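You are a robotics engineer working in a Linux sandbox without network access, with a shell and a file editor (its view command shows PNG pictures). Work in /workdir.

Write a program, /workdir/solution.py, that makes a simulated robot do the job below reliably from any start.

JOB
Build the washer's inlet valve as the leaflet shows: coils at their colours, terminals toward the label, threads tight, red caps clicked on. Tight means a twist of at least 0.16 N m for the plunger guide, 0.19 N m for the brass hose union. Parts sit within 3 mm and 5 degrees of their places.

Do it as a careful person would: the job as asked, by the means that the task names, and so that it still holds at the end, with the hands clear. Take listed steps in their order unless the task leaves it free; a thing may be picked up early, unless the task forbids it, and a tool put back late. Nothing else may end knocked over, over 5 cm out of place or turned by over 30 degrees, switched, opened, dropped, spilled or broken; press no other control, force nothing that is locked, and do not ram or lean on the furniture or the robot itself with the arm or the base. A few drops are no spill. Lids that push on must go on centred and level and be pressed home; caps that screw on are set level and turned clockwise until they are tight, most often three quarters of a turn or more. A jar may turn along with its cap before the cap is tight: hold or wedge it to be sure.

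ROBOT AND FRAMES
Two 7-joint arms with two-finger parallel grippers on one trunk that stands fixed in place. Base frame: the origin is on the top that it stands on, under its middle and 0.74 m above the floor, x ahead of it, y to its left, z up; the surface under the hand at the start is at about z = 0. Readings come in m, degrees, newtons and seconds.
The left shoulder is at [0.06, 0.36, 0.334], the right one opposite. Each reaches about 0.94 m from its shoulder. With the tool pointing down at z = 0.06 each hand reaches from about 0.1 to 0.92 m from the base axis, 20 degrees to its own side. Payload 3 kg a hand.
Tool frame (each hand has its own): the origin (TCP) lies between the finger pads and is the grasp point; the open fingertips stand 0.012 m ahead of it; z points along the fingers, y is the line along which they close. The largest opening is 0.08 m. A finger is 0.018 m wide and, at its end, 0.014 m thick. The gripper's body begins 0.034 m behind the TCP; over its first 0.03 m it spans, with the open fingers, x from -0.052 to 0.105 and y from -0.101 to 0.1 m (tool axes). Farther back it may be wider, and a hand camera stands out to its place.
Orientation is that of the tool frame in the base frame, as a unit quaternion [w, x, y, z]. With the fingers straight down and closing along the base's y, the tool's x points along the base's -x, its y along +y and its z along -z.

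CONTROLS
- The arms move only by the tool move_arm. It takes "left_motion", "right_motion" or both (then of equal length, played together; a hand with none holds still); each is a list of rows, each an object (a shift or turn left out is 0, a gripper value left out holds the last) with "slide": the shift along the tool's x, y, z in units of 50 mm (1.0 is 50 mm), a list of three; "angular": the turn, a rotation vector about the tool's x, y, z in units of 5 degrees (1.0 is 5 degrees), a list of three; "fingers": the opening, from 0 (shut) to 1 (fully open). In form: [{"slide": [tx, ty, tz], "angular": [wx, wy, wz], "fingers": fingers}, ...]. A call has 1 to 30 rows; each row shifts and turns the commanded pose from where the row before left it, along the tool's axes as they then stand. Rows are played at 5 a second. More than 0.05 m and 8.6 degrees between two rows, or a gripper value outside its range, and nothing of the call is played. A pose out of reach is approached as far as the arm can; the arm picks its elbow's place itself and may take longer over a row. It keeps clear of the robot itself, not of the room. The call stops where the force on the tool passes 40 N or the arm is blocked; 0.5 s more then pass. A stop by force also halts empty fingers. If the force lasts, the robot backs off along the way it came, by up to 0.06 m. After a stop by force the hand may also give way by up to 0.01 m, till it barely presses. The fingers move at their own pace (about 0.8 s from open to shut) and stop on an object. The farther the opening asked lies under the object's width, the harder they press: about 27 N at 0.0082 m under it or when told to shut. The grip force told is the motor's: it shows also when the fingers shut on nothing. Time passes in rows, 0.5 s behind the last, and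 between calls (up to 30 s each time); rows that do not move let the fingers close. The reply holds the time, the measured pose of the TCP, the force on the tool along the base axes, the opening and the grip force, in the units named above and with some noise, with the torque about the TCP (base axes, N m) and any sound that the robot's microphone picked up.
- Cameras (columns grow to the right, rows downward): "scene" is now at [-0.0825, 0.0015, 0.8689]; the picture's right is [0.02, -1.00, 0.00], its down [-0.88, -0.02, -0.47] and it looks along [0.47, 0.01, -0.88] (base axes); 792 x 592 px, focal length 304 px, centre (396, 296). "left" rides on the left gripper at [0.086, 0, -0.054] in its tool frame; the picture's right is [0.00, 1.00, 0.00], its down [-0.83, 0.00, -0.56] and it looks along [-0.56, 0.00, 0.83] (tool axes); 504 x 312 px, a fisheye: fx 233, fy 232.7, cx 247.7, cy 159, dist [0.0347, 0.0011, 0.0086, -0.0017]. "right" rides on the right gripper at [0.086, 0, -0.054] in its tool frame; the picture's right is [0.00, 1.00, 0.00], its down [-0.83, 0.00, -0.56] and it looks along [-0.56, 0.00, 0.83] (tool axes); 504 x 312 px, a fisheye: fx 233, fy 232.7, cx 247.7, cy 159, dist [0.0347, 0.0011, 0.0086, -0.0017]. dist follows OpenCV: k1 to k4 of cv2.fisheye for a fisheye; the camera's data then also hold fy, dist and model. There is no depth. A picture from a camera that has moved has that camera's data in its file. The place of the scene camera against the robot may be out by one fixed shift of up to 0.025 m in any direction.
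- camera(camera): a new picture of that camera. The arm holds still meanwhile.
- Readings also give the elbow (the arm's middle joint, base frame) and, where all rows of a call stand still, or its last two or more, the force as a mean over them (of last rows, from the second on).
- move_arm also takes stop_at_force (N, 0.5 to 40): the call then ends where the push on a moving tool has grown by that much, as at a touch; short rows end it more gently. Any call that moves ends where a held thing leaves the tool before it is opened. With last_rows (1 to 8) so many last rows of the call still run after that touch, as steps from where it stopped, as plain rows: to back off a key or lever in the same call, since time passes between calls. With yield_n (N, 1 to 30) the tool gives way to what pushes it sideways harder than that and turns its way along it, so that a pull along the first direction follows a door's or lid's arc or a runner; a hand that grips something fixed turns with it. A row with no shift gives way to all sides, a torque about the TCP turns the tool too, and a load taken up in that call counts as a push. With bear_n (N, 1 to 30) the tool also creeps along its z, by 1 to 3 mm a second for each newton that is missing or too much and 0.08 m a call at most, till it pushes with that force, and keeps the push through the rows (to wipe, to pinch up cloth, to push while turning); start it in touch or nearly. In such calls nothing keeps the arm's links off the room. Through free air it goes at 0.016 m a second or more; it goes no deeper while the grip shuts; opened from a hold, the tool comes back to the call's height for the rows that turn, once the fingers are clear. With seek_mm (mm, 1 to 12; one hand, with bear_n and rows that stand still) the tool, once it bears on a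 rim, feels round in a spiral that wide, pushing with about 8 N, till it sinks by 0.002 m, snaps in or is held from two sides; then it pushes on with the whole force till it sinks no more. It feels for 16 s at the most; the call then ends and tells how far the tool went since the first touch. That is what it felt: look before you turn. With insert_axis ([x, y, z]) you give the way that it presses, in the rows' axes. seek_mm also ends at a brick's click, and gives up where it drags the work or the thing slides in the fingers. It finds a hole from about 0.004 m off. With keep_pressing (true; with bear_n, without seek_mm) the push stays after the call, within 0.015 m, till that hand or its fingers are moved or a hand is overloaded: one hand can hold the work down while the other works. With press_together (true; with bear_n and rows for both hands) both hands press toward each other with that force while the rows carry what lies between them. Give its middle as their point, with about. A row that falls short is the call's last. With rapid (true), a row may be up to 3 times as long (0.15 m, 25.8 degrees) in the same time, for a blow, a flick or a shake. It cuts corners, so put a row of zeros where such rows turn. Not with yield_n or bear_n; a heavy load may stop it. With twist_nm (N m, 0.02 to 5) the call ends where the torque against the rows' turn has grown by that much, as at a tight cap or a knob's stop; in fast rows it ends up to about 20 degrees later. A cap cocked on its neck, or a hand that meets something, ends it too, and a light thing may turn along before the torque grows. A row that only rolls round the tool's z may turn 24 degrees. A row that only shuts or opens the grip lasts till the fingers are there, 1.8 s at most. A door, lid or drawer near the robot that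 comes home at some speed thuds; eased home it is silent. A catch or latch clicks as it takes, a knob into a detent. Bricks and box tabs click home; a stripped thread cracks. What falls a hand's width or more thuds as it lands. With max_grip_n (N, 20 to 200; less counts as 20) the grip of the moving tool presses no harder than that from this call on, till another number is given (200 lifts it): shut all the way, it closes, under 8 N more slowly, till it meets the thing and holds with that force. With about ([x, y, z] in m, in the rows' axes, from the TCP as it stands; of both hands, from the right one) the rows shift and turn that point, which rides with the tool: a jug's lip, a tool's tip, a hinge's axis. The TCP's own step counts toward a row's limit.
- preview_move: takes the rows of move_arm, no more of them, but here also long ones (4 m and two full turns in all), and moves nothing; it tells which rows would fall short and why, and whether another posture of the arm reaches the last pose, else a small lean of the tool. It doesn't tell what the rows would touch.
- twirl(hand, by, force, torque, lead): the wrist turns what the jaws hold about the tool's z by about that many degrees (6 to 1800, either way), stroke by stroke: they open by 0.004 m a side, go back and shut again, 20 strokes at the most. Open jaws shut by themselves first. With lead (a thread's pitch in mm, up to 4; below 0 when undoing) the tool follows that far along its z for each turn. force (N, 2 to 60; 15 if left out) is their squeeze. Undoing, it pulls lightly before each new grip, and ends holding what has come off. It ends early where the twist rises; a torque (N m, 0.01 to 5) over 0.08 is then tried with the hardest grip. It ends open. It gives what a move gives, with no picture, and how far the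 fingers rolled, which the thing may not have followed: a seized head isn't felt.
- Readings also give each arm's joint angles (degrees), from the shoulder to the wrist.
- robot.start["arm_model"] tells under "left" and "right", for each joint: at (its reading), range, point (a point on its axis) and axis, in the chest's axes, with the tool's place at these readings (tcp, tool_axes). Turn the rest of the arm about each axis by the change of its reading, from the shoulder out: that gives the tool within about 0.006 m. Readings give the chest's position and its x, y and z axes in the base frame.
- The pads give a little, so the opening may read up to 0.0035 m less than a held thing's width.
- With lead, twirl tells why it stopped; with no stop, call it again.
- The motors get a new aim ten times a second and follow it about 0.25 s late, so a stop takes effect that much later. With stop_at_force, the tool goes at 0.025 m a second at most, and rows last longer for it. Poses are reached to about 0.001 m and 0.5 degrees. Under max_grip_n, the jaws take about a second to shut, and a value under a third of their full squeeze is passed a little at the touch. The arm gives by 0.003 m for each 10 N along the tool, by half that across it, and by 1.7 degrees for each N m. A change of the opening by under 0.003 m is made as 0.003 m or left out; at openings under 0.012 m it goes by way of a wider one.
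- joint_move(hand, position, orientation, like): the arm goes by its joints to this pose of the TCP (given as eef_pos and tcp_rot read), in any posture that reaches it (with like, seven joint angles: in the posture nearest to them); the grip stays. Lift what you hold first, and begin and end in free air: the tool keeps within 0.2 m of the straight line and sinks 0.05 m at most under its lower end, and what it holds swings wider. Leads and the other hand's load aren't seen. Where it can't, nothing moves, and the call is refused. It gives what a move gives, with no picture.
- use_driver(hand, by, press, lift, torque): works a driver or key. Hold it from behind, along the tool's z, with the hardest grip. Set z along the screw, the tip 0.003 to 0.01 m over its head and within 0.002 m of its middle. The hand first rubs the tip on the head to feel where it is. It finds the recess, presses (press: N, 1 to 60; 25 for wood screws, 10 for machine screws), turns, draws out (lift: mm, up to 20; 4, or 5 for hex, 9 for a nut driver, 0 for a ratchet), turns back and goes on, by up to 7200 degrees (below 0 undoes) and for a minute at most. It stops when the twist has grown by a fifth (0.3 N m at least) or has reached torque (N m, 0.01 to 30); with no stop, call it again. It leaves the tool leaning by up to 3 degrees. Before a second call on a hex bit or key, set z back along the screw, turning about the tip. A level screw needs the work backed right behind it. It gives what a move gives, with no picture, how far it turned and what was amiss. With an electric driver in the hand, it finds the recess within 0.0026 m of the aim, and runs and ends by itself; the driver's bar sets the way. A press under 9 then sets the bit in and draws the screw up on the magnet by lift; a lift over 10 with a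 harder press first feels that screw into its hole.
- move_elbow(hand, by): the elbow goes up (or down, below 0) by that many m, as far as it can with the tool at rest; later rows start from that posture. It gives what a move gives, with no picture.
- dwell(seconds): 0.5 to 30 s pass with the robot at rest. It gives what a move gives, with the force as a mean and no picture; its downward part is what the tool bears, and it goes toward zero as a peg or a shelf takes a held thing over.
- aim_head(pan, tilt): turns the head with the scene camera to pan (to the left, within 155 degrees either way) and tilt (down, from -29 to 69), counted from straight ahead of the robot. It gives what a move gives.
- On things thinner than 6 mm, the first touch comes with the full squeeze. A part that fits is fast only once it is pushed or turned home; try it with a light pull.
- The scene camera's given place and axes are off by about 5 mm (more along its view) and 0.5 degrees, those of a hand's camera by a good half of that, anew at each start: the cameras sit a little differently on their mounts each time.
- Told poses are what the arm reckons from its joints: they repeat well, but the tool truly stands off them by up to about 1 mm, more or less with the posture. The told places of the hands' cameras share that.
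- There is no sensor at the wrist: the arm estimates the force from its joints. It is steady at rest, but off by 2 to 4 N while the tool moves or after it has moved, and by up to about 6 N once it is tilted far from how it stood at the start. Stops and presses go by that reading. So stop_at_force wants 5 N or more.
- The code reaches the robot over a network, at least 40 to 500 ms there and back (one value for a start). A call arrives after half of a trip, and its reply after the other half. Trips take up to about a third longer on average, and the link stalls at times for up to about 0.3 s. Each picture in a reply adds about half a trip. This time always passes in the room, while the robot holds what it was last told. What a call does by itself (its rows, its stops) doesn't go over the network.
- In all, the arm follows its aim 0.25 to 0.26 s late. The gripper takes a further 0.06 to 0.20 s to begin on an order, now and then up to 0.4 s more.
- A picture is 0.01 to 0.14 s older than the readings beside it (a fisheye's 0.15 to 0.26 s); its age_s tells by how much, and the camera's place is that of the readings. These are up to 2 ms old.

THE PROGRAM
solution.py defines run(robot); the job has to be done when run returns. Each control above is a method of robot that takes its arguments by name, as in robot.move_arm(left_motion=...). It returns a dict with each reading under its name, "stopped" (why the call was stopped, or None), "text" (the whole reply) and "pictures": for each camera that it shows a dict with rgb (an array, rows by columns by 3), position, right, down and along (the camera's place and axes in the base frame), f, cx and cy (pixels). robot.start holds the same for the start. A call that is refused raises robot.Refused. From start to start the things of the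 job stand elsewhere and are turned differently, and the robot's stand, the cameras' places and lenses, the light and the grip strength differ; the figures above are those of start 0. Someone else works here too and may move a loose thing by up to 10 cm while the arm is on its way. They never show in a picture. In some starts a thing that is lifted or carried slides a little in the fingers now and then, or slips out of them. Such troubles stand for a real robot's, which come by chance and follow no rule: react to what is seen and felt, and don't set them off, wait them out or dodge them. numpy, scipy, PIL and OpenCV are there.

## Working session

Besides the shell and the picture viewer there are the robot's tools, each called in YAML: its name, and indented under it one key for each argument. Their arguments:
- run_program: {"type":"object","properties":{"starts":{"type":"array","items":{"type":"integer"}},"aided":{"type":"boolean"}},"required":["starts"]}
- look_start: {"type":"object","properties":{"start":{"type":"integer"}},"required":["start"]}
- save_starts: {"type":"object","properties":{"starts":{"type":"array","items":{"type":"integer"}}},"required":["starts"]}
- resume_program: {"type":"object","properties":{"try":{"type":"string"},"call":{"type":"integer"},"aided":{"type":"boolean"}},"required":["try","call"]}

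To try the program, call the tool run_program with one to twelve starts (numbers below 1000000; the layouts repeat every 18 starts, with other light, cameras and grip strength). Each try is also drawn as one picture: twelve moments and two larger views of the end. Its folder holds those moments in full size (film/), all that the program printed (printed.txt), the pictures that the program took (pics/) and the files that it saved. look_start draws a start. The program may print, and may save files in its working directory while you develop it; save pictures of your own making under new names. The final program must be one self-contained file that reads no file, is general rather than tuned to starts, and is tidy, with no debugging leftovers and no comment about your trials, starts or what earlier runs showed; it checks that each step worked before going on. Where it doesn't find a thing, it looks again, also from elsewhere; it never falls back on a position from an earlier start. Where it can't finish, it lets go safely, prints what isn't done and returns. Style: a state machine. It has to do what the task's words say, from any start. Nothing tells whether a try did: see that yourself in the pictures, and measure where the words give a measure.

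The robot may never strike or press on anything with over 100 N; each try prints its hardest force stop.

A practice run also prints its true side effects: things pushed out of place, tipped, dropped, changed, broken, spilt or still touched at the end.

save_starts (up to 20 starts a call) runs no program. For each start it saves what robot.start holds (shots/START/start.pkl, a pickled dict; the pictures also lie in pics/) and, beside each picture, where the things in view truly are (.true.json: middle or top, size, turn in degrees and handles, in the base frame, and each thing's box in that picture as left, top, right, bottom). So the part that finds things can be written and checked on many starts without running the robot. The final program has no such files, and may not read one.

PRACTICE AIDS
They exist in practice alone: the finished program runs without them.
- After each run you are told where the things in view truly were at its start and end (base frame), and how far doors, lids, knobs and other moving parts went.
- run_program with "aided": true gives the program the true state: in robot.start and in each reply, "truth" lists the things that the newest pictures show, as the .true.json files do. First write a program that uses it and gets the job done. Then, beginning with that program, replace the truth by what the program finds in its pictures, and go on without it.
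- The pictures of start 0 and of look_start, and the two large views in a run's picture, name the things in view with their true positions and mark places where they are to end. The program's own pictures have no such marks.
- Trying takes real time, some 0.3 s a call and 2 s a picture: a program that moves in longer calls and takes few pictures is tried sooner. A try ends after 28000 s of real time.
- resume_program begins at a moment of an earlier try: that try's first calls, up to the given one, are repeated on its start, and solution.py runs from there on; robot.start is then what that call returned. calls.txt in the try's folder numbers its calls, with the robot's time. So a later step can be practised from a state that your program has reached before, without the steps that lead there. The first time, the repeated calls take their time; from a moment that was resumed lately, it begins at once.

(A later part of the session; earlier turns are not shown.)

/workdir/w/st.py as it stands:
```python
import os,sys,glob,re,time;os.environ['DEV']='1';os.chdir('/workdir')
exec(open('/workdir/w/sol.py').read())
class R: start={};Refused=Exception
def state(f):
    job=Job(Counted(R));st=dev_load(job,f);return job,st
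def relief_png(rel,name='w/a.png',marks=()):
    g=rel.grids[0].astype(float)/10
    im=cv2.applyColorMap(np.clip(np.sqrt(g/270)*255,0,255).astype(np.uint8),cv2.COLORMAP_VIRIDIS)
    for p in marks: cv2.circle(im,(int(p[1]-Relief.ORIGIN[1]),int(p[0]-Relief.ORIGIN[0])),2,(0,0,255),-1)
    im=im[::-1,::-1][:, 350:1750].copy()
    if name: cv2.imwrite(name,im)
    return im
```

```bash
cd /workdir; ls; ls w w/src; wc -l w/src/*.py; cat w/mock.py; cat w/build.sh; cat w/ed.py
```

```text
pics
runs
shots
solution.py
start0
w
w:
a.png
b.png
ba0.py
build.sh
c.png
d.png
dev.py
drops.py
dry.py
e_fall.py
e_fall.txt
ed.py
geo.py
lf0.png
lf1.png
lf2.png
lf_all.png
lib0.py
lib1.py
m.py
m1.txt
m2.txt
mech.py
mock.py
mont.py
ov0.png
ov1.png
ov2.png
r_data.py
r_drop.py
r_exp.py
r_res.py
r_servo.py
show.sh
sol.py
src
src_041
src_old
st.py
t1.py
t10.py
t11.py
t12.py
t13.py
t14.py
t2.py
t20.py
t21.py
t22.py
t3.py
t4.py
t5.py
t6.py
t7.py
t8.py
t9.py

w/src:
a_head.py
b_shape.py
c_models.py
d_view.py
e_room.py
f_arm.py
g_find.py
h_bench.py
i_job.py
z_dbg.py
   80 w/src/a_head.py
  164 w/src/b_shape.py
  135 w/src/c_models.py
  290 w/src/d_view.py
   85 w/src/e_room.py
  176 w/src/f_arm.py
  118 w/src/g_find.py
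  300 w/src/h_bench.py
  494 w/src/i_job.py
   68 w/src/z_dbg.py
 1910 total
exec(open('/workdir/w/st.py').read())
import pickle
S=pickle.load(open('shots/4/start.pkl','rb'))
class Fake:
    class Refused(Exception): pass
    def __init__(s): s.start=S;s.r=dict(S);s.r['stopped']=None;s.r['heard']='snap'
    def pose(s,h):
        w,x,y,z=s.r[h+'_tcp_rot'];p=shift(*np.array(s.r[h+'_eef_pos'])*1000);p[:3,:3]=Rotation.from_quat([x,y,z,w]).as_matrix();return p
    def move_arm(s,**k):
        s.r=dict(s.r);s.r['stopped']='the torque grew' if 'twist_nm' in k else None
        for h in('left','right'):
            for row in k.get(h+'_motion',[]):
                assert length(row.get('slide',[0]))<=1.001 and length(row.get('angular',[0]))<=(1.72 if length(row.get('angular',[0,0])[:2])>1e-3 else 4.8),row
                p=s.pose(h)@nudge([*np.array(row.get('slide',[0,0,0]))*50,*np.array(row.get('angular',[0,0,0]))*5])
                s.r[h+'_eef_pos']=p[:3,3]/1000;x,y,z,w=Rotation.from_matrix(p[:3,:3]).as_quat();s.r[h+'_tcp_rot']=[w,x,y,z]
                if 'fingers' in row:
                    o=row['fingers']*80;W=J.plan.width if J.plan else 0;s.r[h+'_gripper_width']=max(o,W)/1000;s.r[h+'_grasp_force']=20*(o<W)
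        return s.r
    def preview_move(s,**k): return {'every row is in reach':1,'text':''}
    def dwell(s,**k): return s.r
    def joint_move(s,**k): return s.r
    def camera(s,camera):
        p=dict(S['pictures'][camera]);T=s.pose(camera);p['position']=apply(T,LENS)/1000
        for k,v in(('right',[0,1,0]),('down',[-.83,0,-.56]),('along',[-.56,0,.83])): p[k]=T[:3,:3]@v
        return {'pictures':{camera:p}}
F=Fake();J=Job(Counted(F));dev_load(J,sys.argv[1])
for a in J.bench.arms:
    a.reading=F.r
    if a.mount is None: a.mount=np.eye(4);a.valve=J.bench.valve.pose
J.__dict__.update(leads=[],mirages=[],tries=0,resume=State.CHOOSE)
dev_save=lambda *a:None;snap=lambda *a:None;dev_resume=lambda j,s:State.CHOOSE
_spot,_stray=spot,find_stray;TRUE={}
def spot(views,shape,att,places,count=1,others=(),twins=(np.eye(4),),spread=None):
    _spot(views,shape,att[:2],places[::9],1,others,twins,spread);return [(0.9,Thing(shape,shift(*places.mean(0))@att[0]))]
def find_stray(views,kind,att,places,others,count=1):
    _spot(views,FALLEN[kind][0],att[:2],places[::9],1,others,spread=(2,2,2,5,5,8));return [(0.9,Thing(FALLEN[kind][0],TRUE[kind]))]
rate_edges=lambda *a:0.9;fit=lambda *a,**k:None;fit_height=lambda *a:None;is_gone=lambda *a:False
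_sd=Job.set_down
def sd(self):
    s=_sd(self);p=self.plan.part;TRUE[p.kind]=p.pose if lean(p.pose)>40 else shift(*p.pose[:2,3])@turn('z',heading(p.pose[:,1])-90);return s
Job.set_down=sd
drops=dict(x.split(':') for x in sys.argv[2:]);_carry=Job.carry
def carry(self,t):
    k=self.plan.part.kind
    if k.name in drops:
        x,y,tilt,yaw=eval(drops.pop(k.name));p=np.array([x,y,0.]);p[2]=Relief(0,[J.bench.valve,*J.bench.trays]).height(p)
        TRUE[k]=shift(*p)@turn('z',yaw)@min(lies(k),key=lambda q:abs(lean(q)-tilt));raise Dropped('mock')
    _carry(self,t)
Job.carry=carry
_say=say;t0=time.time()
say=lambda *a:_say(f'{time.time()-t0:.0f}s',*a) if a[0].startswith(('==','!!')) and (a[0].startswith('!!') or 'lean 0>0' not in a[4]) else None
J.run()
cd /workdir
if [ "$1" = final ]; then cat $(ls w/src/*.py | grep -v z_dbg) | grep -v '#DBG' > solution.py; exit; fi
cat w/src/*.py > w/sol.py
if [ "$1" = dev ]; then cp w/sol.py solution.py; elif [ -n "$1" ]; then cat w/sol.py $1 > solution.py; fi
import glob
def path(n): return glob.glob(f'/workdir/w/src/{n}_*.py')[0]
def sub(n,a,b):
    f=path(n);s=open(f).read()
    if s.count(a)!=1: print('FAILED',n,s.count(a),repr(a[:70]));return
    open(f,'w').write(s.replace(a,b))
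def tail(n,a,b):
    f=path(n);s=open(f).read();open(f,'w').write(s[:s.index(a)]+b)
def between(n,a,z,b):
    f=path(n);s=open(f).read();i=s.index(a);j=s.index(z,i+1);open(f,'w').write(s[:i]+b+s[j:])
```

```bash
cd /workdir; cat w/src/a_head.py w/src/b_shape.py w/src/c_models.py
```

```text
"""Builds the washer's inlet valve. Lengths are in mm, angles in degrees, poses are 4 x 4 matrices."""
import contextlib
import copy
import functools
import itertools
from dataclasses import dataclass, replace
from enum import Enum, auto

import cv2
import numpy as np
from scipy.optimize import linear_sum_assignment
from scipy.spatial.transform import Rotation

UP = np.array([0.0, 0.0, 1.0])


# ---------------------------------------------------------------- poses

def turn(axis, angle):
    """The pose that turns by angle about the axis 'x', 'y' or 'z'."""
    i, j = {'x': (1, 2), 'y': (2, 0), 'z': (0, 1)}[axis]
    pose = np.eye(4)
    pose[i, i] = pose[j, j] = np.cos(np.radians(angle))
    pose[j, i] = np.sin(np.radians(angle))
    pose[i, j] = -pose[j, i]
    return pose


def shift(x=0.0, y=0.0, z=0.0):
    pose = np.eye(4)
    pose[:3, 3] = x, y, z
    return pose


def inverse(pose):
    back = np.eye(4)
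    back[:3, :3] = pose[:3, :3].T
    back[:3, 3] = -pose[:3, :3].T @ pose[:3, 3]
    return back


def apply(pose, points):
    return np.asarray(points, float) @ pose[:3, :3].T + pose[:3, 3]


def nudge(step):
    """The pose of a shift step[:3] and a rotation vector step[3:]."""
    pose = shift(*step[:3])
    pose[:3, :3] = Rotation.from_rotvec(np.radians(step[3:])).as_matrix()
    return pose


def rotation_vector(pose):
    return np.degrees(Rotation.from_matrix(pose[:3, :3]).as_rotvec())


def attitude(pose):
    return shift(*-pose[:3, 3]) @ pose


def lean(pose):
    """The angle between a pose's z and the vertical."""
    return np.degrees(np.arccos(np.clip(pose[2, 2], -1, 1)))


def heading(vector):
    return np.degrees(np.arctan2(vector[1], vector[0]))


def wrap(angle):
    return (angle + 180) % 360 - 180


def length(vectors):
    return np.sqrt(np.sum(np.square(vectors), axis=-1))


def apart(a, b):
    """The level distance between two poses."""
    return length(a[:2, 3] - b[:2, 3])


# ---------------------------------------------------------------- shapes

class Shape:
    """A rigid body made of cones and boxes, with the edges and paints that a camera sees of it."""

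    def __init__(self, spacing=1.5):
        self.spacing = spacing
        self.cones, self.boxes, self.paints = [], [], []
        self.edges = np.zeros((0, 7))     # point, tangent, number of its curve
        self.skin = np.zeros((0, 4))      # point, number of its paint or -1

    def _edge(self, points, tangents):
        number = self.edges[-1, 6] + 1 if len(self.edges) else 0
        rows = np.column_stack([points, np.broadcast_to(tangents, points.shape), np.full(len(points), number)])
        self.edges = np.vstack([self.edges, rows])

    def patch(self, points, paint):
        if paint and paint not in self.paints:
            self.paints.append(paint)
        points = np.reshape(points, (-1, 3))
        number = self.paints.index(paint) if paint else -1
        self.skin = np.vstack([self.skin, np.column_stack([points, np.full(len(points), number)])])
        return self

    @staticmethod
    def circle(radius, z, at, spacing):
        count = 4 * int(np.ceil(max(radius, 0.1) * np.pi / 2 / spacing))
        angle = (np.arange(count) + 0.5) * 2 * np.pi / count
        cos, sin = np.cos(angle), np.sin(angle)
        return (np.column_stack([at[0] + radius * cos, at[1] + radius * sin, np.full(count, z)]),
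                np.column_stack([-sin, cos, 0 * cos]))

    def _between(self, low, high, spacing):
        count = max(1, int(round((high - low) / spacing)))
        return low + (np.arange(count) + 0.5) * (high - low) / count

    def ring(self, radius, z, at=(0, 0), paint=None):
        """A level circular edge, and the paint seen within it."""
        self._edge(*self.circle(radius, z, at, min(self.spacing, radius / 2.5)))
        if paint:
            self.patch(self.circle(radius / 2, z, at, radius / 3)[0], paint)
        return self

    def line(self, start, end):
        start, end = np.array(start, float), np.array(end, float)
        size = length(end - start)
        self._edge(start + np.outer(self._between(0, size, self.spacing), end - start) / size, (end - start) / size)
        return self

    def frame(self, x, y, z, corner=0):
        """A level rectangle of edges, without its rounded corners."""
        for side in x:
            self.line((side, y[0] + corner, z), (side, y[1] - corner, z))
        for side in y:
            self.line((x[0] + corner, side, z), (x[1] - corner, side, z))
        return self

    def cone(self, radius, z, paint=None, at=(0, 0), rims=(0, 1)):
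        """A solid of revolution between two heights; rims names the ends that show as edges."""
        radius = np.broadcast_to(radius, 2).astype(float)
        self.cones.append((*at, *radius, *z))
        for end in rims:
            self.ring(radius[end], z[end], at)
        for height in self._between(*z, 2.5 * self.spacing):
            self.patch(self.circle(np.interp(height, z, radius), height, at, 2.5 * self.spacing)[0], paint)
        for end in (0, 1):
            self.patch(self.circle(radius[end], z[end], at, 2.5 * self.spacing)[0], None)
        return self

    def box(self, x, y, z, paint=None, corner=0, edges='top'):
        """A solid box; edges is None, 'top' or 'all'."""
        spans = np.array([x, y, z], float)
        self.boxes.append(spans)
        if edges:
            self.frame(x, y, z[1], corner)
        if edges == 'all':
            self.frame(x, y, z[0], corner)
            for u, v in itertools.product(x, y):
                self.line((u, v, z[0] + corner), (u, v, z[1] - corner))
        inner = [self._between(*span, 3 * self.spacing) for span in spans]
        for ends in itertools.product((False, True), repeat=3):
            if any(ends):
                grid = [span if end else steps for span, steps, end in zip(spans, inner, ends)]
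                self.patch(list(itertools.product(*grid)), paint if sum(ends) == 1 else None)
        return self

    @property
    def middle(self):
        return (self.skin[:, :3].min(0) + self.skin[:, :3].max(0)) / 2

    def bare(self):
        """The shape without its paints, for a thing whose shine can't be relied on."""
        bare = copy.copy(self)
        bare.paints, bare.skin = [], self.skin * (1, 1, 1, 0) - (0, 0, 0, 1)
        return bare

    @property
    def height(self):
        return self.skin[:, 2].max()

    def outline(self, eye):
        """All edges that may show from eye, the cones' silhouettes among them."""
        rows = [self.edges]
        for number, (x, y, r0, r1, z0, z1) in enumerate(self.cones):
            slope = (r1 - r0) / (z1 - z0)
            away = np.hypot(eye[0] - x, eye[1] - y)
            share = (r0 + slope * (eye[2] - z0)) / max(away, 1e-6)
            if abs(share) < 1 and z1 - z0 >= 3:
                z = self._between(z0 + 0.5, z1 - 0.5, self.spacing)
                radius = r0 + slope * (z - z0)
                for side in (-1, 1):
                    angle = np.arctan2(eye[1] - y, eye[0] - x) + side * np.arccos(share)
                    cos, sin = np.cos(angle), np.sin(angle)
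                    row = np.empty((len(z), 7))
                    row[:, 0], row[:, 1], row[:, 2] = x + radius * cos, y + radius * sin, z
                    row[:, 3:] = slope * cos, slope * sin, 1, -1 - number
                    rows.append(row)
        return np.vstack(rows)

    def hides(self, points, eye, swell=-0.35):
        """Which points lie behind or in the shape, swollen by so much, as seen from eye."""
        ray = eye - points
        ray = np.where(np.abs(ray) < 1e-9, 1e-9, ray)
        hidden = np.zeros(len(points), bool)
        for spans in self.boxes:
            a, b = (spans[:, 0] - swell - points) / ray, (spans[:, 1] + swell - points) / ray
            hidden |= np.maximum(np.minimum(a, b).max(1), 0) < np.minimum(np.maximum(a, b).min(1), 1)
        level = np.sum(ray[:, :2] ** 2, axis=1)
        for x, y, r0, r1, z0, z1 in self.cones:
            a, b = (z0 - swell - points[:, 2]) / ray[:, 2], (z1 + swell - points[:, 2]) / ray[:, 2]
            first, last = np.maximum(np.minimum(a, b), 0), np.minimum(np.maximum(a, b), 1)
            dx, dy = points[:, 0] - x, points[:, 1] - y
            t = np.clip(-(dx * ray[:, 0] + dy * ray[:, 1]) / level, first, last)
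            radius = r0 + (r1 - r0) * (points[:, 2] + t * ray[:, 2] - z0) / (z1 - z0)
            hidden |= (first < last) & (np.hypot(dx + t * ray[:, 0], dy + t * ray[:, 1]) < radius + swell)
        return hidden


@dataclass(eq=False)
class Thing:
    shape: Shape
    pose: np.ndarray

    @property
    def middle(self):
        return apply(self.pose, self.shape.middle)

    def hides(self, points, eye, swell=0.5):
        back = inverse(self.pose)
        return self.shape.hides(apply(back, points), apply(back, eye), swell)

    @property
    def skin(self):
        return apply(self.pose, self.shape.skin[:, :3])

    def solids(self):
        """The corners of each of its boxes and cones."""
        solids = [list(itertools.product(*spans)) for spans in self.shape.boxes]
        solids += [np.vstack([Shape.circle(r0, z0, (x, y), 2)[0], Shape.circle(r1, z1, (x, y), 2)[0]])
                   for x, y, r0, r1, z0, z1 in self.shape.cones]
        return [apply(self.pose, solid) for solid in solids]


# ---------------------------------------------------------------- the valve and its parts

SEAT_Y = (58.0, 0.0, -58.0)
POST_Y = (102.0, -102.0)
INLET_X = -62.0
TRAY_FLOOR, TRAY_RIM, REST_TOP = 4.0, 13.0, 14.0
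PITCH, NUT = 2.0, 34.5
COLOURS = ('blue', 'yellow', 'green')


def disc(radius, z):
    return Shape.circle(radius, z, (0, 0), radius / 2)[0]


def valve_shape():
    """The valve's body on its board: the origin is on the bench under the middle seat, the label lies toward -x."""
    shape = Shape(2.0)
    shape.box((-97, 53), (-125, 125), (0, 11.5), 'dark', corner=5).frame((-97, 53), (-125, 125), 0, 5)
    shape.box((-94, -82.3), (-108.5, 108.5), (11, 12.3), 'light')
    shape.box((-18, 18), (-110, 110), (12, 37), 'light', edges=None)
    shape.box((-60, -18), (-12.5, 12.5), (12, 30), 'light', edges=None)
    shape.cone(13.5, (12, 52), 'light', (INLET_X, 0), rims=(1,)).ring(9.5, 52, (INLET_X, 0))
    for y in SEAT_Y:
        shape.cone(12.7, (37, 50), 'light', (0, y)).ring(11, 50, (0, y))
        shape.box((18, 44), (y - 6, y + 6), (19, 31), edges=None)
    for y in POST_Y:
        shape.cone(5.6, (37, 89.5), 'light', (0, y)).cone(3.6, (89.5, 105), 'light', (0, y), rims=(1,))
    for x, y in itertools.product((-89.3, 45.2), (-117.4, 117.4)):
        shape.ring(4, 13, (x, y))
    return shape


def coil_shape(colour):
    """The origin is under the bore; the terminals point toward -x."""
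    shape = Shape(1.5).box((-18, 18), (-18, 18), (0, 26), edges='all').ring(8.3, 26).patch(disc(14, 26), colour)
    shape.patch(list(itertools.product((18,), (-12, 0, 12), (8, 18))), colour)
    shape.patch(list(itertools.product((-6, 0, 6), (-18, 18), (10, 17))), 'dull')
    shape.box((-23, -18), (-11, 11), (6, 20), 'dark', edges=None)
    for y in (-5, 5):
        shape.box((-31, -23), (y - 0.5, y + 0.5), (11, 16), edges=None).patch([(x, y, 16) for x in (-26, -28, -30)], 'glint')
    return shape


def bar_shape():
    shape = Shape(2.0).box((-14.2, 14.2), (-112.2, 112.2), (0, 5))
    shape.patch(list(itertools.product((-11, 11), range(-105, 106, 10), (5,))), 'bright')
    for y in SEAT_Y:
        shape.ring(8.3, 5, (0, y))
    for y in POST_Y:
        shape.ring(3.8, 5, (0, y))
    return shape


def tray_shape(x, y):
    """A tray that reaches so far from its middle."""
    shape = Shape(10.0).box((-x, x), (-y, y), (0, TRAY_FLOOR), edges=None)
    for side in (-1, 1):
        shape.box(sorted((side * x, side * (x - 8))), (-y, y), (0, TRAY_RIM), edges=None)
        shape.box((-x, x), sorted((side * y, side * (y - 8))), (0, TRAY_RIM), edges=None)
    return shape


@dataclass(eq=False)
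class Kind:
    """How a kind of part looks, is held and goes on. Heights on the valve are those of its foot."""
    name: str
    shape: Shape
    least: float        # the lowest score that it is believed at
    width: float        # between the fingers
    tips: float         # the fingertips' height over its foot
    entry: float        # where it first meets the valve
    rest: float         # where it comes to rest
    home: float         # where it is when fastened
    sides: int = 0      # how many ways round the fingers can take it, 0 if it is round
    squeeze: float = 9  # how far under its width the fingers are told to shut

    @property
    def twins(self):
        return [turn('z', 360 * side / max(self.sides, 1)) for side in range(max(self.sides, 1))]


@dataclass(eq=False)
class Part(Thing):
    kind: Kind

    @property
    def upright(self):
        return lean(self.pose) < 1


VALVE = valve_shape()
RESTS = Shape().box((-22, 22), (-88, -72), (0, REST_TOP)).box((-22, 22), (72, 88), (0, REST_TOP))
HOLDER = Shape().cone(8.5, (0, 10))

DIAPHRAGM = Kind('diaphragm', Shape(0.8).patch(disc(6.4, 14), 'bright').cone(10, (0, 2), rims=(1,))
                 .cone(7.75, (2, 14), rims=(1,)).ring(4.9, 14, paint='dark'), 0.25, 15.5, 6, 50, 46, 46, squeeze=3)
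PLUNGER = Kind('plunger', Shape(0.8).cone(5, (0, 34), rims=(1,)).patch(disc(2.5, 34), 'bright'),
               0.18, 10, 22, 60, 51, 51)
GUIDE = Kind('plunger guide', Shape(1.2).cone(7.85, (21, 57), 'grey').patch(disc(12.5, 21), 'grey')
             .cone(17, (0, 21), 'dark'), 0.16, 15.7, 37, 85, 49, 42)
COILS = {colour: Kind(f'{colour} coil', coil_shape(colour), 0.2, 36, 23, 99, 63, 63, sides=4) for colour in COLOURS}
BAR = Kind('clamp bar', bar_shape(), 0.2, 28.4, 1, 105, 89, 89, sides=2)
CAP = Kind('red cap', Shape(0.8).cone(7.85, (0, 15), 'red').patch(disc(4, 15), 'red'), 0.2, 15.7, 4, 105, 94, 94)
LIMITER = Kind('flow limiter', Shape(0.8).cone(9.2, (0, 25), 'orange').ring(6.7, 25, paint='dark')
               .patch(disc(7.9, 25), 'orange'), 0.25, 18.3, 18.5, 52, 36, 36)
STRAINER = Kind('strainer', Shape(0.8).cone(6, (0, 6), rims=()).cone(9.2, (6, 7.5), rims=(1,))
                .cone((7.5, 6), (7.5, 21), 'grey', rims=(1,)).patch(disc(3.5, 21), 'bright'), 0.2, 14, 11, 61, 55, 55)
UNION = Kind('hose union', Shape(1.2).cone(17.4, (0, 19), 'brass').cone(13, (19, 39), 'brass', rims=(1,))
             .cone((13, 6.8), (39, 43), 'brass', rims=()).cone(6.7, (43, 56), 'brass', rims=(1,)).ring(4.2, 56),
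             0.22, 26, 27, 76, 46, 41)


# How each kind looks from all sides, and the tilts at which it comes to rest when it falls.
FALLEN = {
    DIAPHRAGM: (Shape(1.2).cone(7.75, (2, 14), 'grey').cone(10, (0, 2)).ring(4.9, 14).patch(disc(6.4, 14), 'bright')
                .patch(disc(7, 0), 'dark'), (0, 20, 102, 180)),
    PLUNGER: (Shape(1.2).cone(5, (0, 34), 'grey'), (0, 90)),
    GUIDE: (Shape(1.8).cone(7.85, (21, 57), 'grey').cone(17, (0, 21), 'grey'), (0, 90, 105, 180)),
    CAP: (Shape(1.2).cone(7.85, (0, 15), 'red').ring(3.8, 0).patch(disc(3.8, 15), 'plain'), (0, 90, 180)),
    LIMITER: (Shape(1.2).cone(9.2, (0, 25), 'orange').ring(6.7, 25).patch(disc(6.7, 0), 'plain'), (0, 60, 90, 180)),
    STRAINER: (Shape(1.2).cone((7.5, 6), (7.5, 21), 'grey').cone(9.2, (6, 7.5)).cone(6, (0, 6)), (0, 101, 180)),
    UNION: (UNION.shape, (0, 90, 103)),
    BAR: (BAR.shape, (0, 25)),
    **{coil: (coil.shape, (0, 90)) for coil in COILS.values()}}


def leaflet(colours):
    """The leaflet's steps, for the colours of the three seats. Each step is a list of parts at their places on the valve."""
    seats, inlet = [(0, y) for y in SEAT_Y], (INLET_X, 0)
    steps = [[(kind, seat) for seat in seats] for kind in (DIAPHRAGM, PLUNGER, GUIDE)]
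    steps += [[(COILS[colour], seat) for colour, seat in zip(colours, seats)], [(BAR, (0, 0))], [(CAP, (0, y)) for y in POST_Y]]
    steps += [[(kind, inlet)] for kind in (LIMITER, STRAINER, UNION)]
    return [[Part(kind.shape, shift(*place, kind.home), kind) for kind, place in step] for step in steps]
```

```bash
cd /workdir; cat w/src/d_view.py w/src/e_room.py
```

```text
# ---------------------------------------------------------------- seeing

def ramp(value, zero, one):
    return np.clip((value - zero) / (one - zero), 0, 1)


# The hue of each paint, its leeway, and the saturations between which it begins to count.
HUES = {'red': (-3, 16, 0.25, 0.5), 'orange': (-39, 14, 0.36, 0.55), 'brass': (-72, 11, 0.3, 0.48),
        'yellow': (-81, 12, 0.55, 0.85), 'green': (-148, 28, 0.12, 0.4), 'blue': (132, 28, 0.2, 0.45),
        'bench': (-60, 22, 0.04, 0.12), 'tray': (141, 35, 0.04, 0.1)}


class View:
    """A picture with its camera.

    mount is the camera's true pose in its told one, white is how it shows white; covers are things that block it."""

    def __init__(self, picture, mount=None, white=1.0, covers=()):
        axes = np.array([picture['right'], picture['down'], picture['along']], float).T
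        self.told = shift(*np.array(picture['position']) * 1000)
        self.told[:3, :3] = Rotation.from_matrix(axes).as_matrix()
        self.remount(np.eye(4) if mount is None else mount)
        self.white, self.covers = white, list(covers)
        self.focal = np.array([picture['f'], picture.get('fy', picture['f'])])
        self.centre = np.array([picture['cx'], picture['cy']])
        self.dist = np.array(picture['dist']) if picture.get('model') == 'fisheye' else None
        self.range = 1200 if self.dist is None else 200
        self.rgb = np.asarray(picture['rgb'])
        self.size = np.array(self.rgb.shape[1::-1])
        self._maps = {}

    def remount(self, mount):
        self.pose = self.told @ mount
        self.eye = self.pose[:3, 3]

    def rebalance(self, white):
        self.white, self._maps = white, {}

    def pixels(self, local):
        """Where points given in the camera's axes show."""
        off = np.hypot(local[..., 0], local[..., 1]) + 1e-9
        if self.dist is None:
            scale = 1 / np.maximum(local[..., 2], 1e-3)
        else:
            angle = np.arctan2(off, local[..., 2])
            scale = angle * (1 + angle ** 2 * np.polyval(self.dist[::-1], np.minimum(angle, 1.4) ** 2)) / off
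        return local[..., :2] * scale[..., None] * self.focal + self.centre

    def project(self, points):
        return self.pixels((np.asarray(points, float) - self.eye) @ self.pose[:3, :3])

    def shows(self, pixels, border=3):
        inside = np.all((pixels >= border) & (pixels <= self.size - 1 - border), axis=-1)
        return inside if self.dist is None else inside & (length(pixels - self.centre) < 1.15 * self.focal[0])

    def map(self, name):
        """A picture derived from this one: 'tone', 'grain' or the likeness to a paint."""
        if name not in self._maps:
            self._maps[name] = self._derive(name).astype(np.float32)
        return self._maps[name]

    def _derive(self, name):
        if name == 'rgb':
            return self.rgb
        if name == 'clear':
            mask = np.zeros(self.rgb.shape[:2], np.uint8)
            for corners in (solid for cover in self.covers for solid in cover.solids()):
                cv2.fillConvexPoly(mask, cv2.convexHull(np.round(self.project(corners)).astype(np.int32)), 1)
            return self.shows(np.dstack(np.indices(mask.shape)[::-1])) & (cv2.dilate(mask, np.ones((3, 3))) == 0)
        if name == 'tone':
            return np.log(cv2.GaussianBlur(self.rgb.astype(np.float32), (0, 0), 0.6) + 25)
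        if name == 'grain':
            gx, gy = (cv2.Scharr(self.map('tone'), cv2.CV_32F, *order, scale=1 / 32) for order in ((1, 0), (0, 1)))
            xx, yy, xy = (cv2.GaussianBlur((a * b).mean(2), (0, 0), 0.6) for a, b in ((gx, gx), (gy, gy), (gx, gy)))
            return np.dstack([xx - yy, 2 * xy]) / (xx + yy + 0.025 ** 2)[..., None]
        if name == 'plain':
            return ramp(length(self.map('grain')), 0.75, 0.35)
        if name == 'lighter':
            tone = self.map('tone').mean(2)
            return tone - cv2.GaussianBlur(tone, (0, 0), 15)
        if name == 'light':
            return ramp(self.map('lighter'), -0.1, 0.25)
        if name == 'dark':
            return ramp(self.map('lighter'), 0.1, -0.25)
        if name == 'glint':
            red = self.map('tone')[..., 0]
            return ramp(cv2.dilate(red - cv2.medianBlur(red, 5), np.ones((3, 3))), 0.04, 0.15)
        if name == 'chroma':
            logs = np.log(cv2.GaussianBlur(self.rgb.astype(np.float32), (0, 0), 0.9) / self.white + 10)
            return logs[..., ::2] - logs[..., 1:2]
        chroma = self.map('chroma')
        if name == 'grey':
            return ramp(length(chroma - (-0.03, 0.05)), 0.16, 0.07)
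        if name == 'dull':
            return ramp(length(chroma), 0.45, 0.25)
        if name == 'bright':
            return self.map('grey') * self.map('light')
        hue, leeway, pale, full = HUES[name]
        off = wrap(np.degrees(np.arctan2(chroma[..., 1], chroma[..., 0])) - hue)
        return ramp(np.abs(off), 1.6 * leeway, 0.6 * leeway) * ramp(length(chroma), pale, full)

    def discount(self, things):
        """Wipes out the edges of things that are known, so that they are not taken for those of another."""
        known = np.zeros(self.rgb.shape[:2], np.uint8)
        for thing in things:
            rows, pixels, normals = self.edges(thing, [other for other in things if other is not thing])
            reach = 0.6 * thing.shape.spacing * self.focal[0] / length(apply(thing.pose, rows[:, :3]) - self.eye)
            along = normals[:, ::-1] * (1, -1) * reach[:, None]
            strokes = np.stack([pixels - along, pixels + along], axis=1)[self.shows(pixels)]
            cv2.polylines(known, np.round(strokes).astype(np.int32), False, 1, 2)
        self.map('grain')[known > 0] = 0
        return self

    def sample(self, name, pixels):
        count = pixels.size // 2
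        table = np.zeros((count // 512 + 1, 512, 2), np.float32)
        table.reshape(-1, 2)[:count] = pixels.reshape(-1, 2)
        values = cv2.remap(self.map(name), table, None, cv2.INTER_LINEAR)
        return values.reshape(-1, *values.shape[2:])[:count].reshape(pixels.shape[:-1] + values.shape[2:])

    def visible(self, thing, rows, others=()):
        """The rows (points first) of a thing that show, with their pixels."""
        rows = rows[~thing.shape.hides(rows[:, :3], apply(inverse(thing.pose), self.eye))]
        for other in others:
            rows = rows[~other.hides(apply(thing.pose, rows[:, :3]), self.eye)]
        return rows, self.project(apply(thing.pose, rows[:, :3]))

    def edges(self, thing, others=()):
        """The visible edge rows of a thing, with their pixels and their normals in the picture."""
        rows, pixels = self.visible(thing, thing.shape.outline(apply(inverse(thing.pose), self.eye)), others)
        along = self.project(apply(thing.pose, rows[:, :3] + 0.1 * rows[:, 3:6])) - pixels
        return rows, pixels, along[:, ::-1] * (1, -1) / (length(along)[:, None] + 1e-9)

    def match(self, thing, others=(), offsets=np.zeros((1, 2))):
        """How well a thing's edges and paints agree with the picture when moved by each offset in pixels.

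        Gives the scores, from 0 to 1, and the share of the thing that the others and the covers leave in sight."""
        rows, pixels, normals = self.edges(thing, others)
        if len(rows) < 8:
            return np.zeros((2, len(offsets)))
        share = len(rows) / len(self.visible(thing, thing.shape.outline(apply(inverse(thing.pose), self.eye)))[0])

        def mean(name, at, factors=None):
            some = np.s_[::1 + len(at) // (40 if factors is None else 100)]
            spots = offsets[:, None] + at[some]
            values = self.sample(name, spots)
            values = values if factors is None else np.einsum('npk,pk->np', values, factors[some])
            clear = self.sample('clear', spots)
            return (values * clear).sum(1) / (clear.sum(1) + 1e-3), clear.mean(1)

        doubled = np.column_stack([normals[:, 0] ** 2 - normals[:, 1] ** 2, 2 * normals[:, 0] * normals[:, 1]])
        edge, clear = mean('grain', pixels, doubled)
        skin, spots = self.visible(thing, thing.shape.skin[thing.shape.skin[:, 3] >= 0], others)
        paints = [mean(thing.shape.paints[int(number)], spots[skin[:, 3] == number]) for number in np.unique(skin[:, 3])]
        paint = np.prod([0.1 + 0.9 * (1 - (1 - value) * (seen > 0.1)) for value, seen in paints], axis=0)
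        return np.maximum(edge, 0) * paint ** (1 / max(len(paints), 1)), share * clear

    def trace(self, thing, others, reach):
        """Pairs each edge point of a thing with the picture's edge within reach pixels across it.

        Gives the edge rows, the pixels found, the normals and a weight for each."""
        rows, pixels, normals = self.edges(thing, others)
        rows, pixels, normals = (array[self.shows(pixels)] for array in (rows, pixels, normals))
        if not len(rows):
            return rows, pixels, normals, np.zeros(0)
        steps = np.arange(-np.ceil(reach) - 1, np.ceil(reach) + 1.1, 0.5)
        across = pixels[:, None] + steps[:, None] * normals[:, None]
        along = 0.7 * normals[:, None, ::-1] * (1, -1)
        colour = sum(self.sample('rgb', across + side * along) for side in (-1, 0, 1)) / 3
        slope = length(colour[:, 2:] - colour[:, :-2])
        before, here, after = slope[:, :-2], slope[:, 1:-1], slope[:, 2:]
        offset = steps[2:-2] + 0.25 * np.clip((before - after) / np.minimum(before - 2 * here + after, -1e-6), -1, 1)
        contrast = here / (colour.mean((1, 2))[:, None] + 25)
        merit = np.sqrt(contrast) * np.exp(-(offset / reach) ** 2) * (here >= before) * (here >= after)
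        best = np.arange(len(rows)), merit.argmax(1)
        weight = (merit[best] > 0) * contrast[best] ** 2 / (contrast[best] ** 2 + 0.1 ** 2)
        return rows, pixels + offset[best][:, None] * normals, normals, weight


def fit(thing, views, spread, others=(), reaches=(3, 2, 1.2, 1.2), pivot=None, mount=None, seeds=None):
    """Moves a thing onto its edges in the views.

    spread tells how far it is likely to be off along and about the axes of pivot, or else of the base. With mount, the
    camera's mount is fitted too, and given back. seeds are the thing as each view alone shows it: the first edges are
    taken from them."""
    spread = np.concatenate([spread, [3, 3, 4, 0.4, 0.4, 0.4] if mount is not None else np.zeros(6)])
    free, step = np.flatnonzero(spread), np.zeros(12)
    start, pivot = thing.pose, shift(*thing.pose[:3, 3]) if pivot is None else pivot

    def place(step):
        thing.pose = pivot @ nudge(step[:6]) @ inverse(pivot) @ start
        if mount is not None:
            for view in views:
                view.remount(mount @ nudge(step[6:]))

    def errors(step):
        place(step)
        return np.concatenate([np.sum((view.project(apply(thing.pose, rows[:, :3])) - found) * normals, axis=1)
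                               for view, (rows, found, normals, _) in zip(views, traces)])

    for reach in reaches:
        traces = [view.trace(seed, [*others, *view.covers], 1.5 if seeds else reach)
                  for view, seed in zip(views, seeds or itertools.repeat(thing))]
        seeds = None
        weight = np.concatenate([trace[3] for trace in traces])
        error = errors(step)
        slopes = np.column_stack([(errors(step + 0.01 * np.eye(12)[k]) - error) / 0.01 for k in free])
        change = np.zeros(len(free))
        for _ in range(6):
            weighted = slopes.T * weight / (1 + ((error + slopes @ change) / (0.5 * reach)) ** 2)
            change = -np.linalg.solve(weighted @ slopes + np.diag(spread[free] ** -2.0),
                                      weighted @ error + step[free] / spread[free] ** 2)
        step[free] += change
        place(step)
    return None if mount is None else mount @ nudge(step[6:])


def grid(low, high, step):
    """Level points between two corners."""
    return np.dstack(np.meshgrid(*(np.arange(a, b + step / 2, step) for a, b in zip(low, high)), 0.0)).reshape(-1, 3)


def scan(views, shape, turned, places, others=()):
    """Scores a shape that is turned so at each of the places. Near views count for more."""
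    total, weights = np.zeros((2, len(places)))
    middle = apply(turned, shape.middle)
    painted = apply(turned, shape.skin[shape.skin[:, 3] == (0 if shape.paints else -1), :3])
    for view in views:
        pixels, distance = view.project(places + middle), length(places + middle - view.eye)
        seen = np.flatnonzero(view.shows(pixels, 6) & (distance < 2 * view.range))
        if not len(seen):
            continue
        probes = view.project(places[seen, None] + painted[np.linspace(0, len(painted) - 1, 6).astype(int)])
        likely = seen[view.sample(shape.paints[0], probes).max(1) > 0.2] if shape.paints else seen
        score, sight = np.zeros((2, len(places)))
        sight[seen] = view.sample('clear', probes).mean(1)
        cells = np.floor((pixels[likely] - pixels[seen].mean(0)) / 24 + 0.5) @ (1, 1000)
        for cell in np.unique(cells):
            group = likely[cells == cell]
            centre = places[group].mean(0)
            score[group], sight[group] = view.match(Thing(shape, shift(*centre) @ turned), others,
                                                    pixels[group] - view.project(centre + middle))
        weight = sight ** 2 * (distance / view.range) ** -3
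        total += weight * score
        weights += weight
    return total / (weights + 0.05)


def rate(views, thing, others=()):
    """How well the views show a thing where it is."""
    return scan(views, thing.shape, attitude(thing.pose), thing.pose[None, :3, 3], others)[0]


def rate_edges(views, thing, others=()):
    return rate(views, Thing(thing.shape.bare, thing.pose), others)


def fit_height(thing, views, rises, others=()):
    """Moves a thing up by that one of the rises at which it shows best, if it does so clearly."""
    scores = [rate(views, Thing(thing.shape, shift(z=rise) @ thing.pose), others) for rise in (0, *rises)]
    say('   rises', np.round(100 * np.array(scores)).astype(int)) if max(scores) > 1.15 * scores[0] else None  #DBG
    if max(scores) > 1.25 * scores[0] + 0.06:
        thing.pose = shift(z=(0, *rises)[np.argmax(scores)]) @ thing.pose


def is_gone(view, thing, others):
    """Whether a thing should show plainly, and doesn't."""
    scores, sight = view.match(thing, others, grid((-5, -5), (5, 5), 1)[:, :2])
    say('   neighbour', thing.kind.name, scores.max(), sight.min()) if sight.min() > 0.8 and scores.max() < 0.2 else None  #DBG
    return sight.min() > 0.8 and scores.max() < 0.1


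def spot(views, shape, attitudes, places, count=1, others=(), twins=(np.eye(4),), spread=None):
    """The likeliest poses of a shape that stands at one of the places, as pairs of a score and a thing.

    twins are the turns of the shape that leave it looking nearly the same."""
    scores = np.array([scan(views, shape, turned, places, others) for turned in attitudes])
    found = []
    while len(found) < count and scores.size and scores.max() > 0:
        which, where = np.unravel_index(scores.argmax(), scores.shape)
        things = [Thing(shape, shift(*places[where]) @ attitudes[which] @ twin) for twin in twins]
        middle = things[0].middle
        near = [view for view in views if view.shows(view.project(middle)) and length(middle - view.eye) < 2 * view.range]
        for thing in things:
            fit(thing, near, spread or (1.5, 1.5, 0, 0, 0, 6 * (len(attitudes) > 1)), others, (2.5, 1.5, 1.2), shift(*middle))
        found.append(max(((rate(near, thing, others), thing) for thing in things), key=lambda pair: pair[0]))
        scores[:, length(places - places[where]) < 12] = 0
    return sorted(found, key=lambda pair: -pair[0])


# ---------------------------------------------------------------- room to move

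DOWN = turn('y', 180)
LENS = np.array([86.0, 0.0, -54.0])
GAZE = np.array([-0.46, 0.0, 0.88])      # toward the middle of what the hand's camera sees past the fingers
TALLEST = 270.0


def tool_pose(point, yaw=0.0, tilt=0.0):
    """The tool pointing down; a positive tilt swings the fingers toward the side of the hand's camera."""
    return shift(*point) @ turn('z', yaw) @ turn('y', tilt) @ DOWN


def viewpoint(target, distance, yaw, tilt):
    pose = tool_pose((0, 0, 0), yaw, tilt)
    return shift(*target - apply(pose, LENS + distance * GAZE)) @ pose


def fingers_shape(opening):
    shape = Shape(1.0)
    for side in (-1, 1):
        for inner, outer, z in ((0, 14.5, (3, 12)), (0, 17, (-5, 3)), (5, 21.5, (-14, -5)), (8, 27, (-34, -14))):
            shape.box((-9, 9), sorted(side * (opening / 2 + np.array([inner, outer]))), z, edges=None)
    return shape


def palm_shape():
    shape = Shape(2.0)
    for x, y, z in (((-20, 20), 102, (-60, -34)), ((-30, 30), 102, (-110, -60)), ((-52, -20), 18, (-90, -45)),
                    ((70, 105), 13, (-80, -46)), ((20, 80), 9, (-100, -66))):
        shape.box(x, (-y, y), z, edges=None)
    return shape.cone((64, 52), (-240, -110), rims=())


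PALM = palm_shape().skin[:, :3]


@functools.lru_cache(maxsize=None)
def finger_points(opening):
    return fingers_shape(opening).skin[:, :3]


class Relief:
    """The height of the ground and of the things on it, on a grid of 1 mm."""
    ORIGIN, SIZE = np.array([-20, -1050]), (800, 2100)
    GROWTH = np.ones((3, 3), np.uint8), cv2.getStructuringElement(cv2.MORPH_CROSS, (3, 3))

    def __init__(self, ground, things):
        self.grids = [(10 * np.broadcast_to(ground, self.SIZE)).astype(np.int16)]
        for corners in (solid for thing in things for solid in thing.solids()):
            cells = np.round((corners[:, :2] - self.ORIGIN)[:, ::-1] * 16).astype(np.int32)
            low = np.maximum(cells.min(0) // 16, 0)
            high = np.maximum(cells.max(0) // 16 + 2, 0)
            window = self.grids[0][low[1]:high[1], low[0]:high[0]]
            if window.size:
                raised = np.zeros(window.shape, np.int16)
                cv2.fillConvexPoly(raised, cv2.convexHull(cells - 16 * low), int(10 * corners[:, 2].max()), shift=4)
                np.maximum(window, raised, out=window)

    @classmethod
    def points(cls, step):
        """The middles of cells of that size, on the bench."""
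        x, y = np.mgrid[:cls.SIZE[0]:step, :cls.SIZE[1]:step] + (step - 1) / 2
        return np.dstack([x + cls.ORIGIN[0], y + cls.ORIGIN[1], 0 * x])

    def height(self, points, margin=0):
        """The greatest height within margin of each point."""
        while len(self.grids) <= margin:
            self.grids.append(cv2.dilate(self.grids[-1], self.GROWTH[len(self.grids) % 2]))
        cells = np.clip(np.round(points[..., :2] - self.ORIGIN).astype(int), 0, np.array(self.SIZE) - 1)
        return self.grids[margin][cells[..., 0], cells[..., 1]] / 10

    def gap(self, points, margin=0):
        """How far the points could sink before one of them touches."""
        return np.min(points[..., 2] - self.height(points, margin))

    def room(self, pose, opening):
        """From 0 where the hand would touch something to 6 where it has plenty of room."""
        palm, fingers = apply(pose, PALM), apply(pose, finger_points(opening))
        for margin in range(6):
            if self.gap(fingers, margin) < 0.3 or self.gap(palm, 2 + 2 * margin) < 2 + margin:
                return margin
        return 6
```

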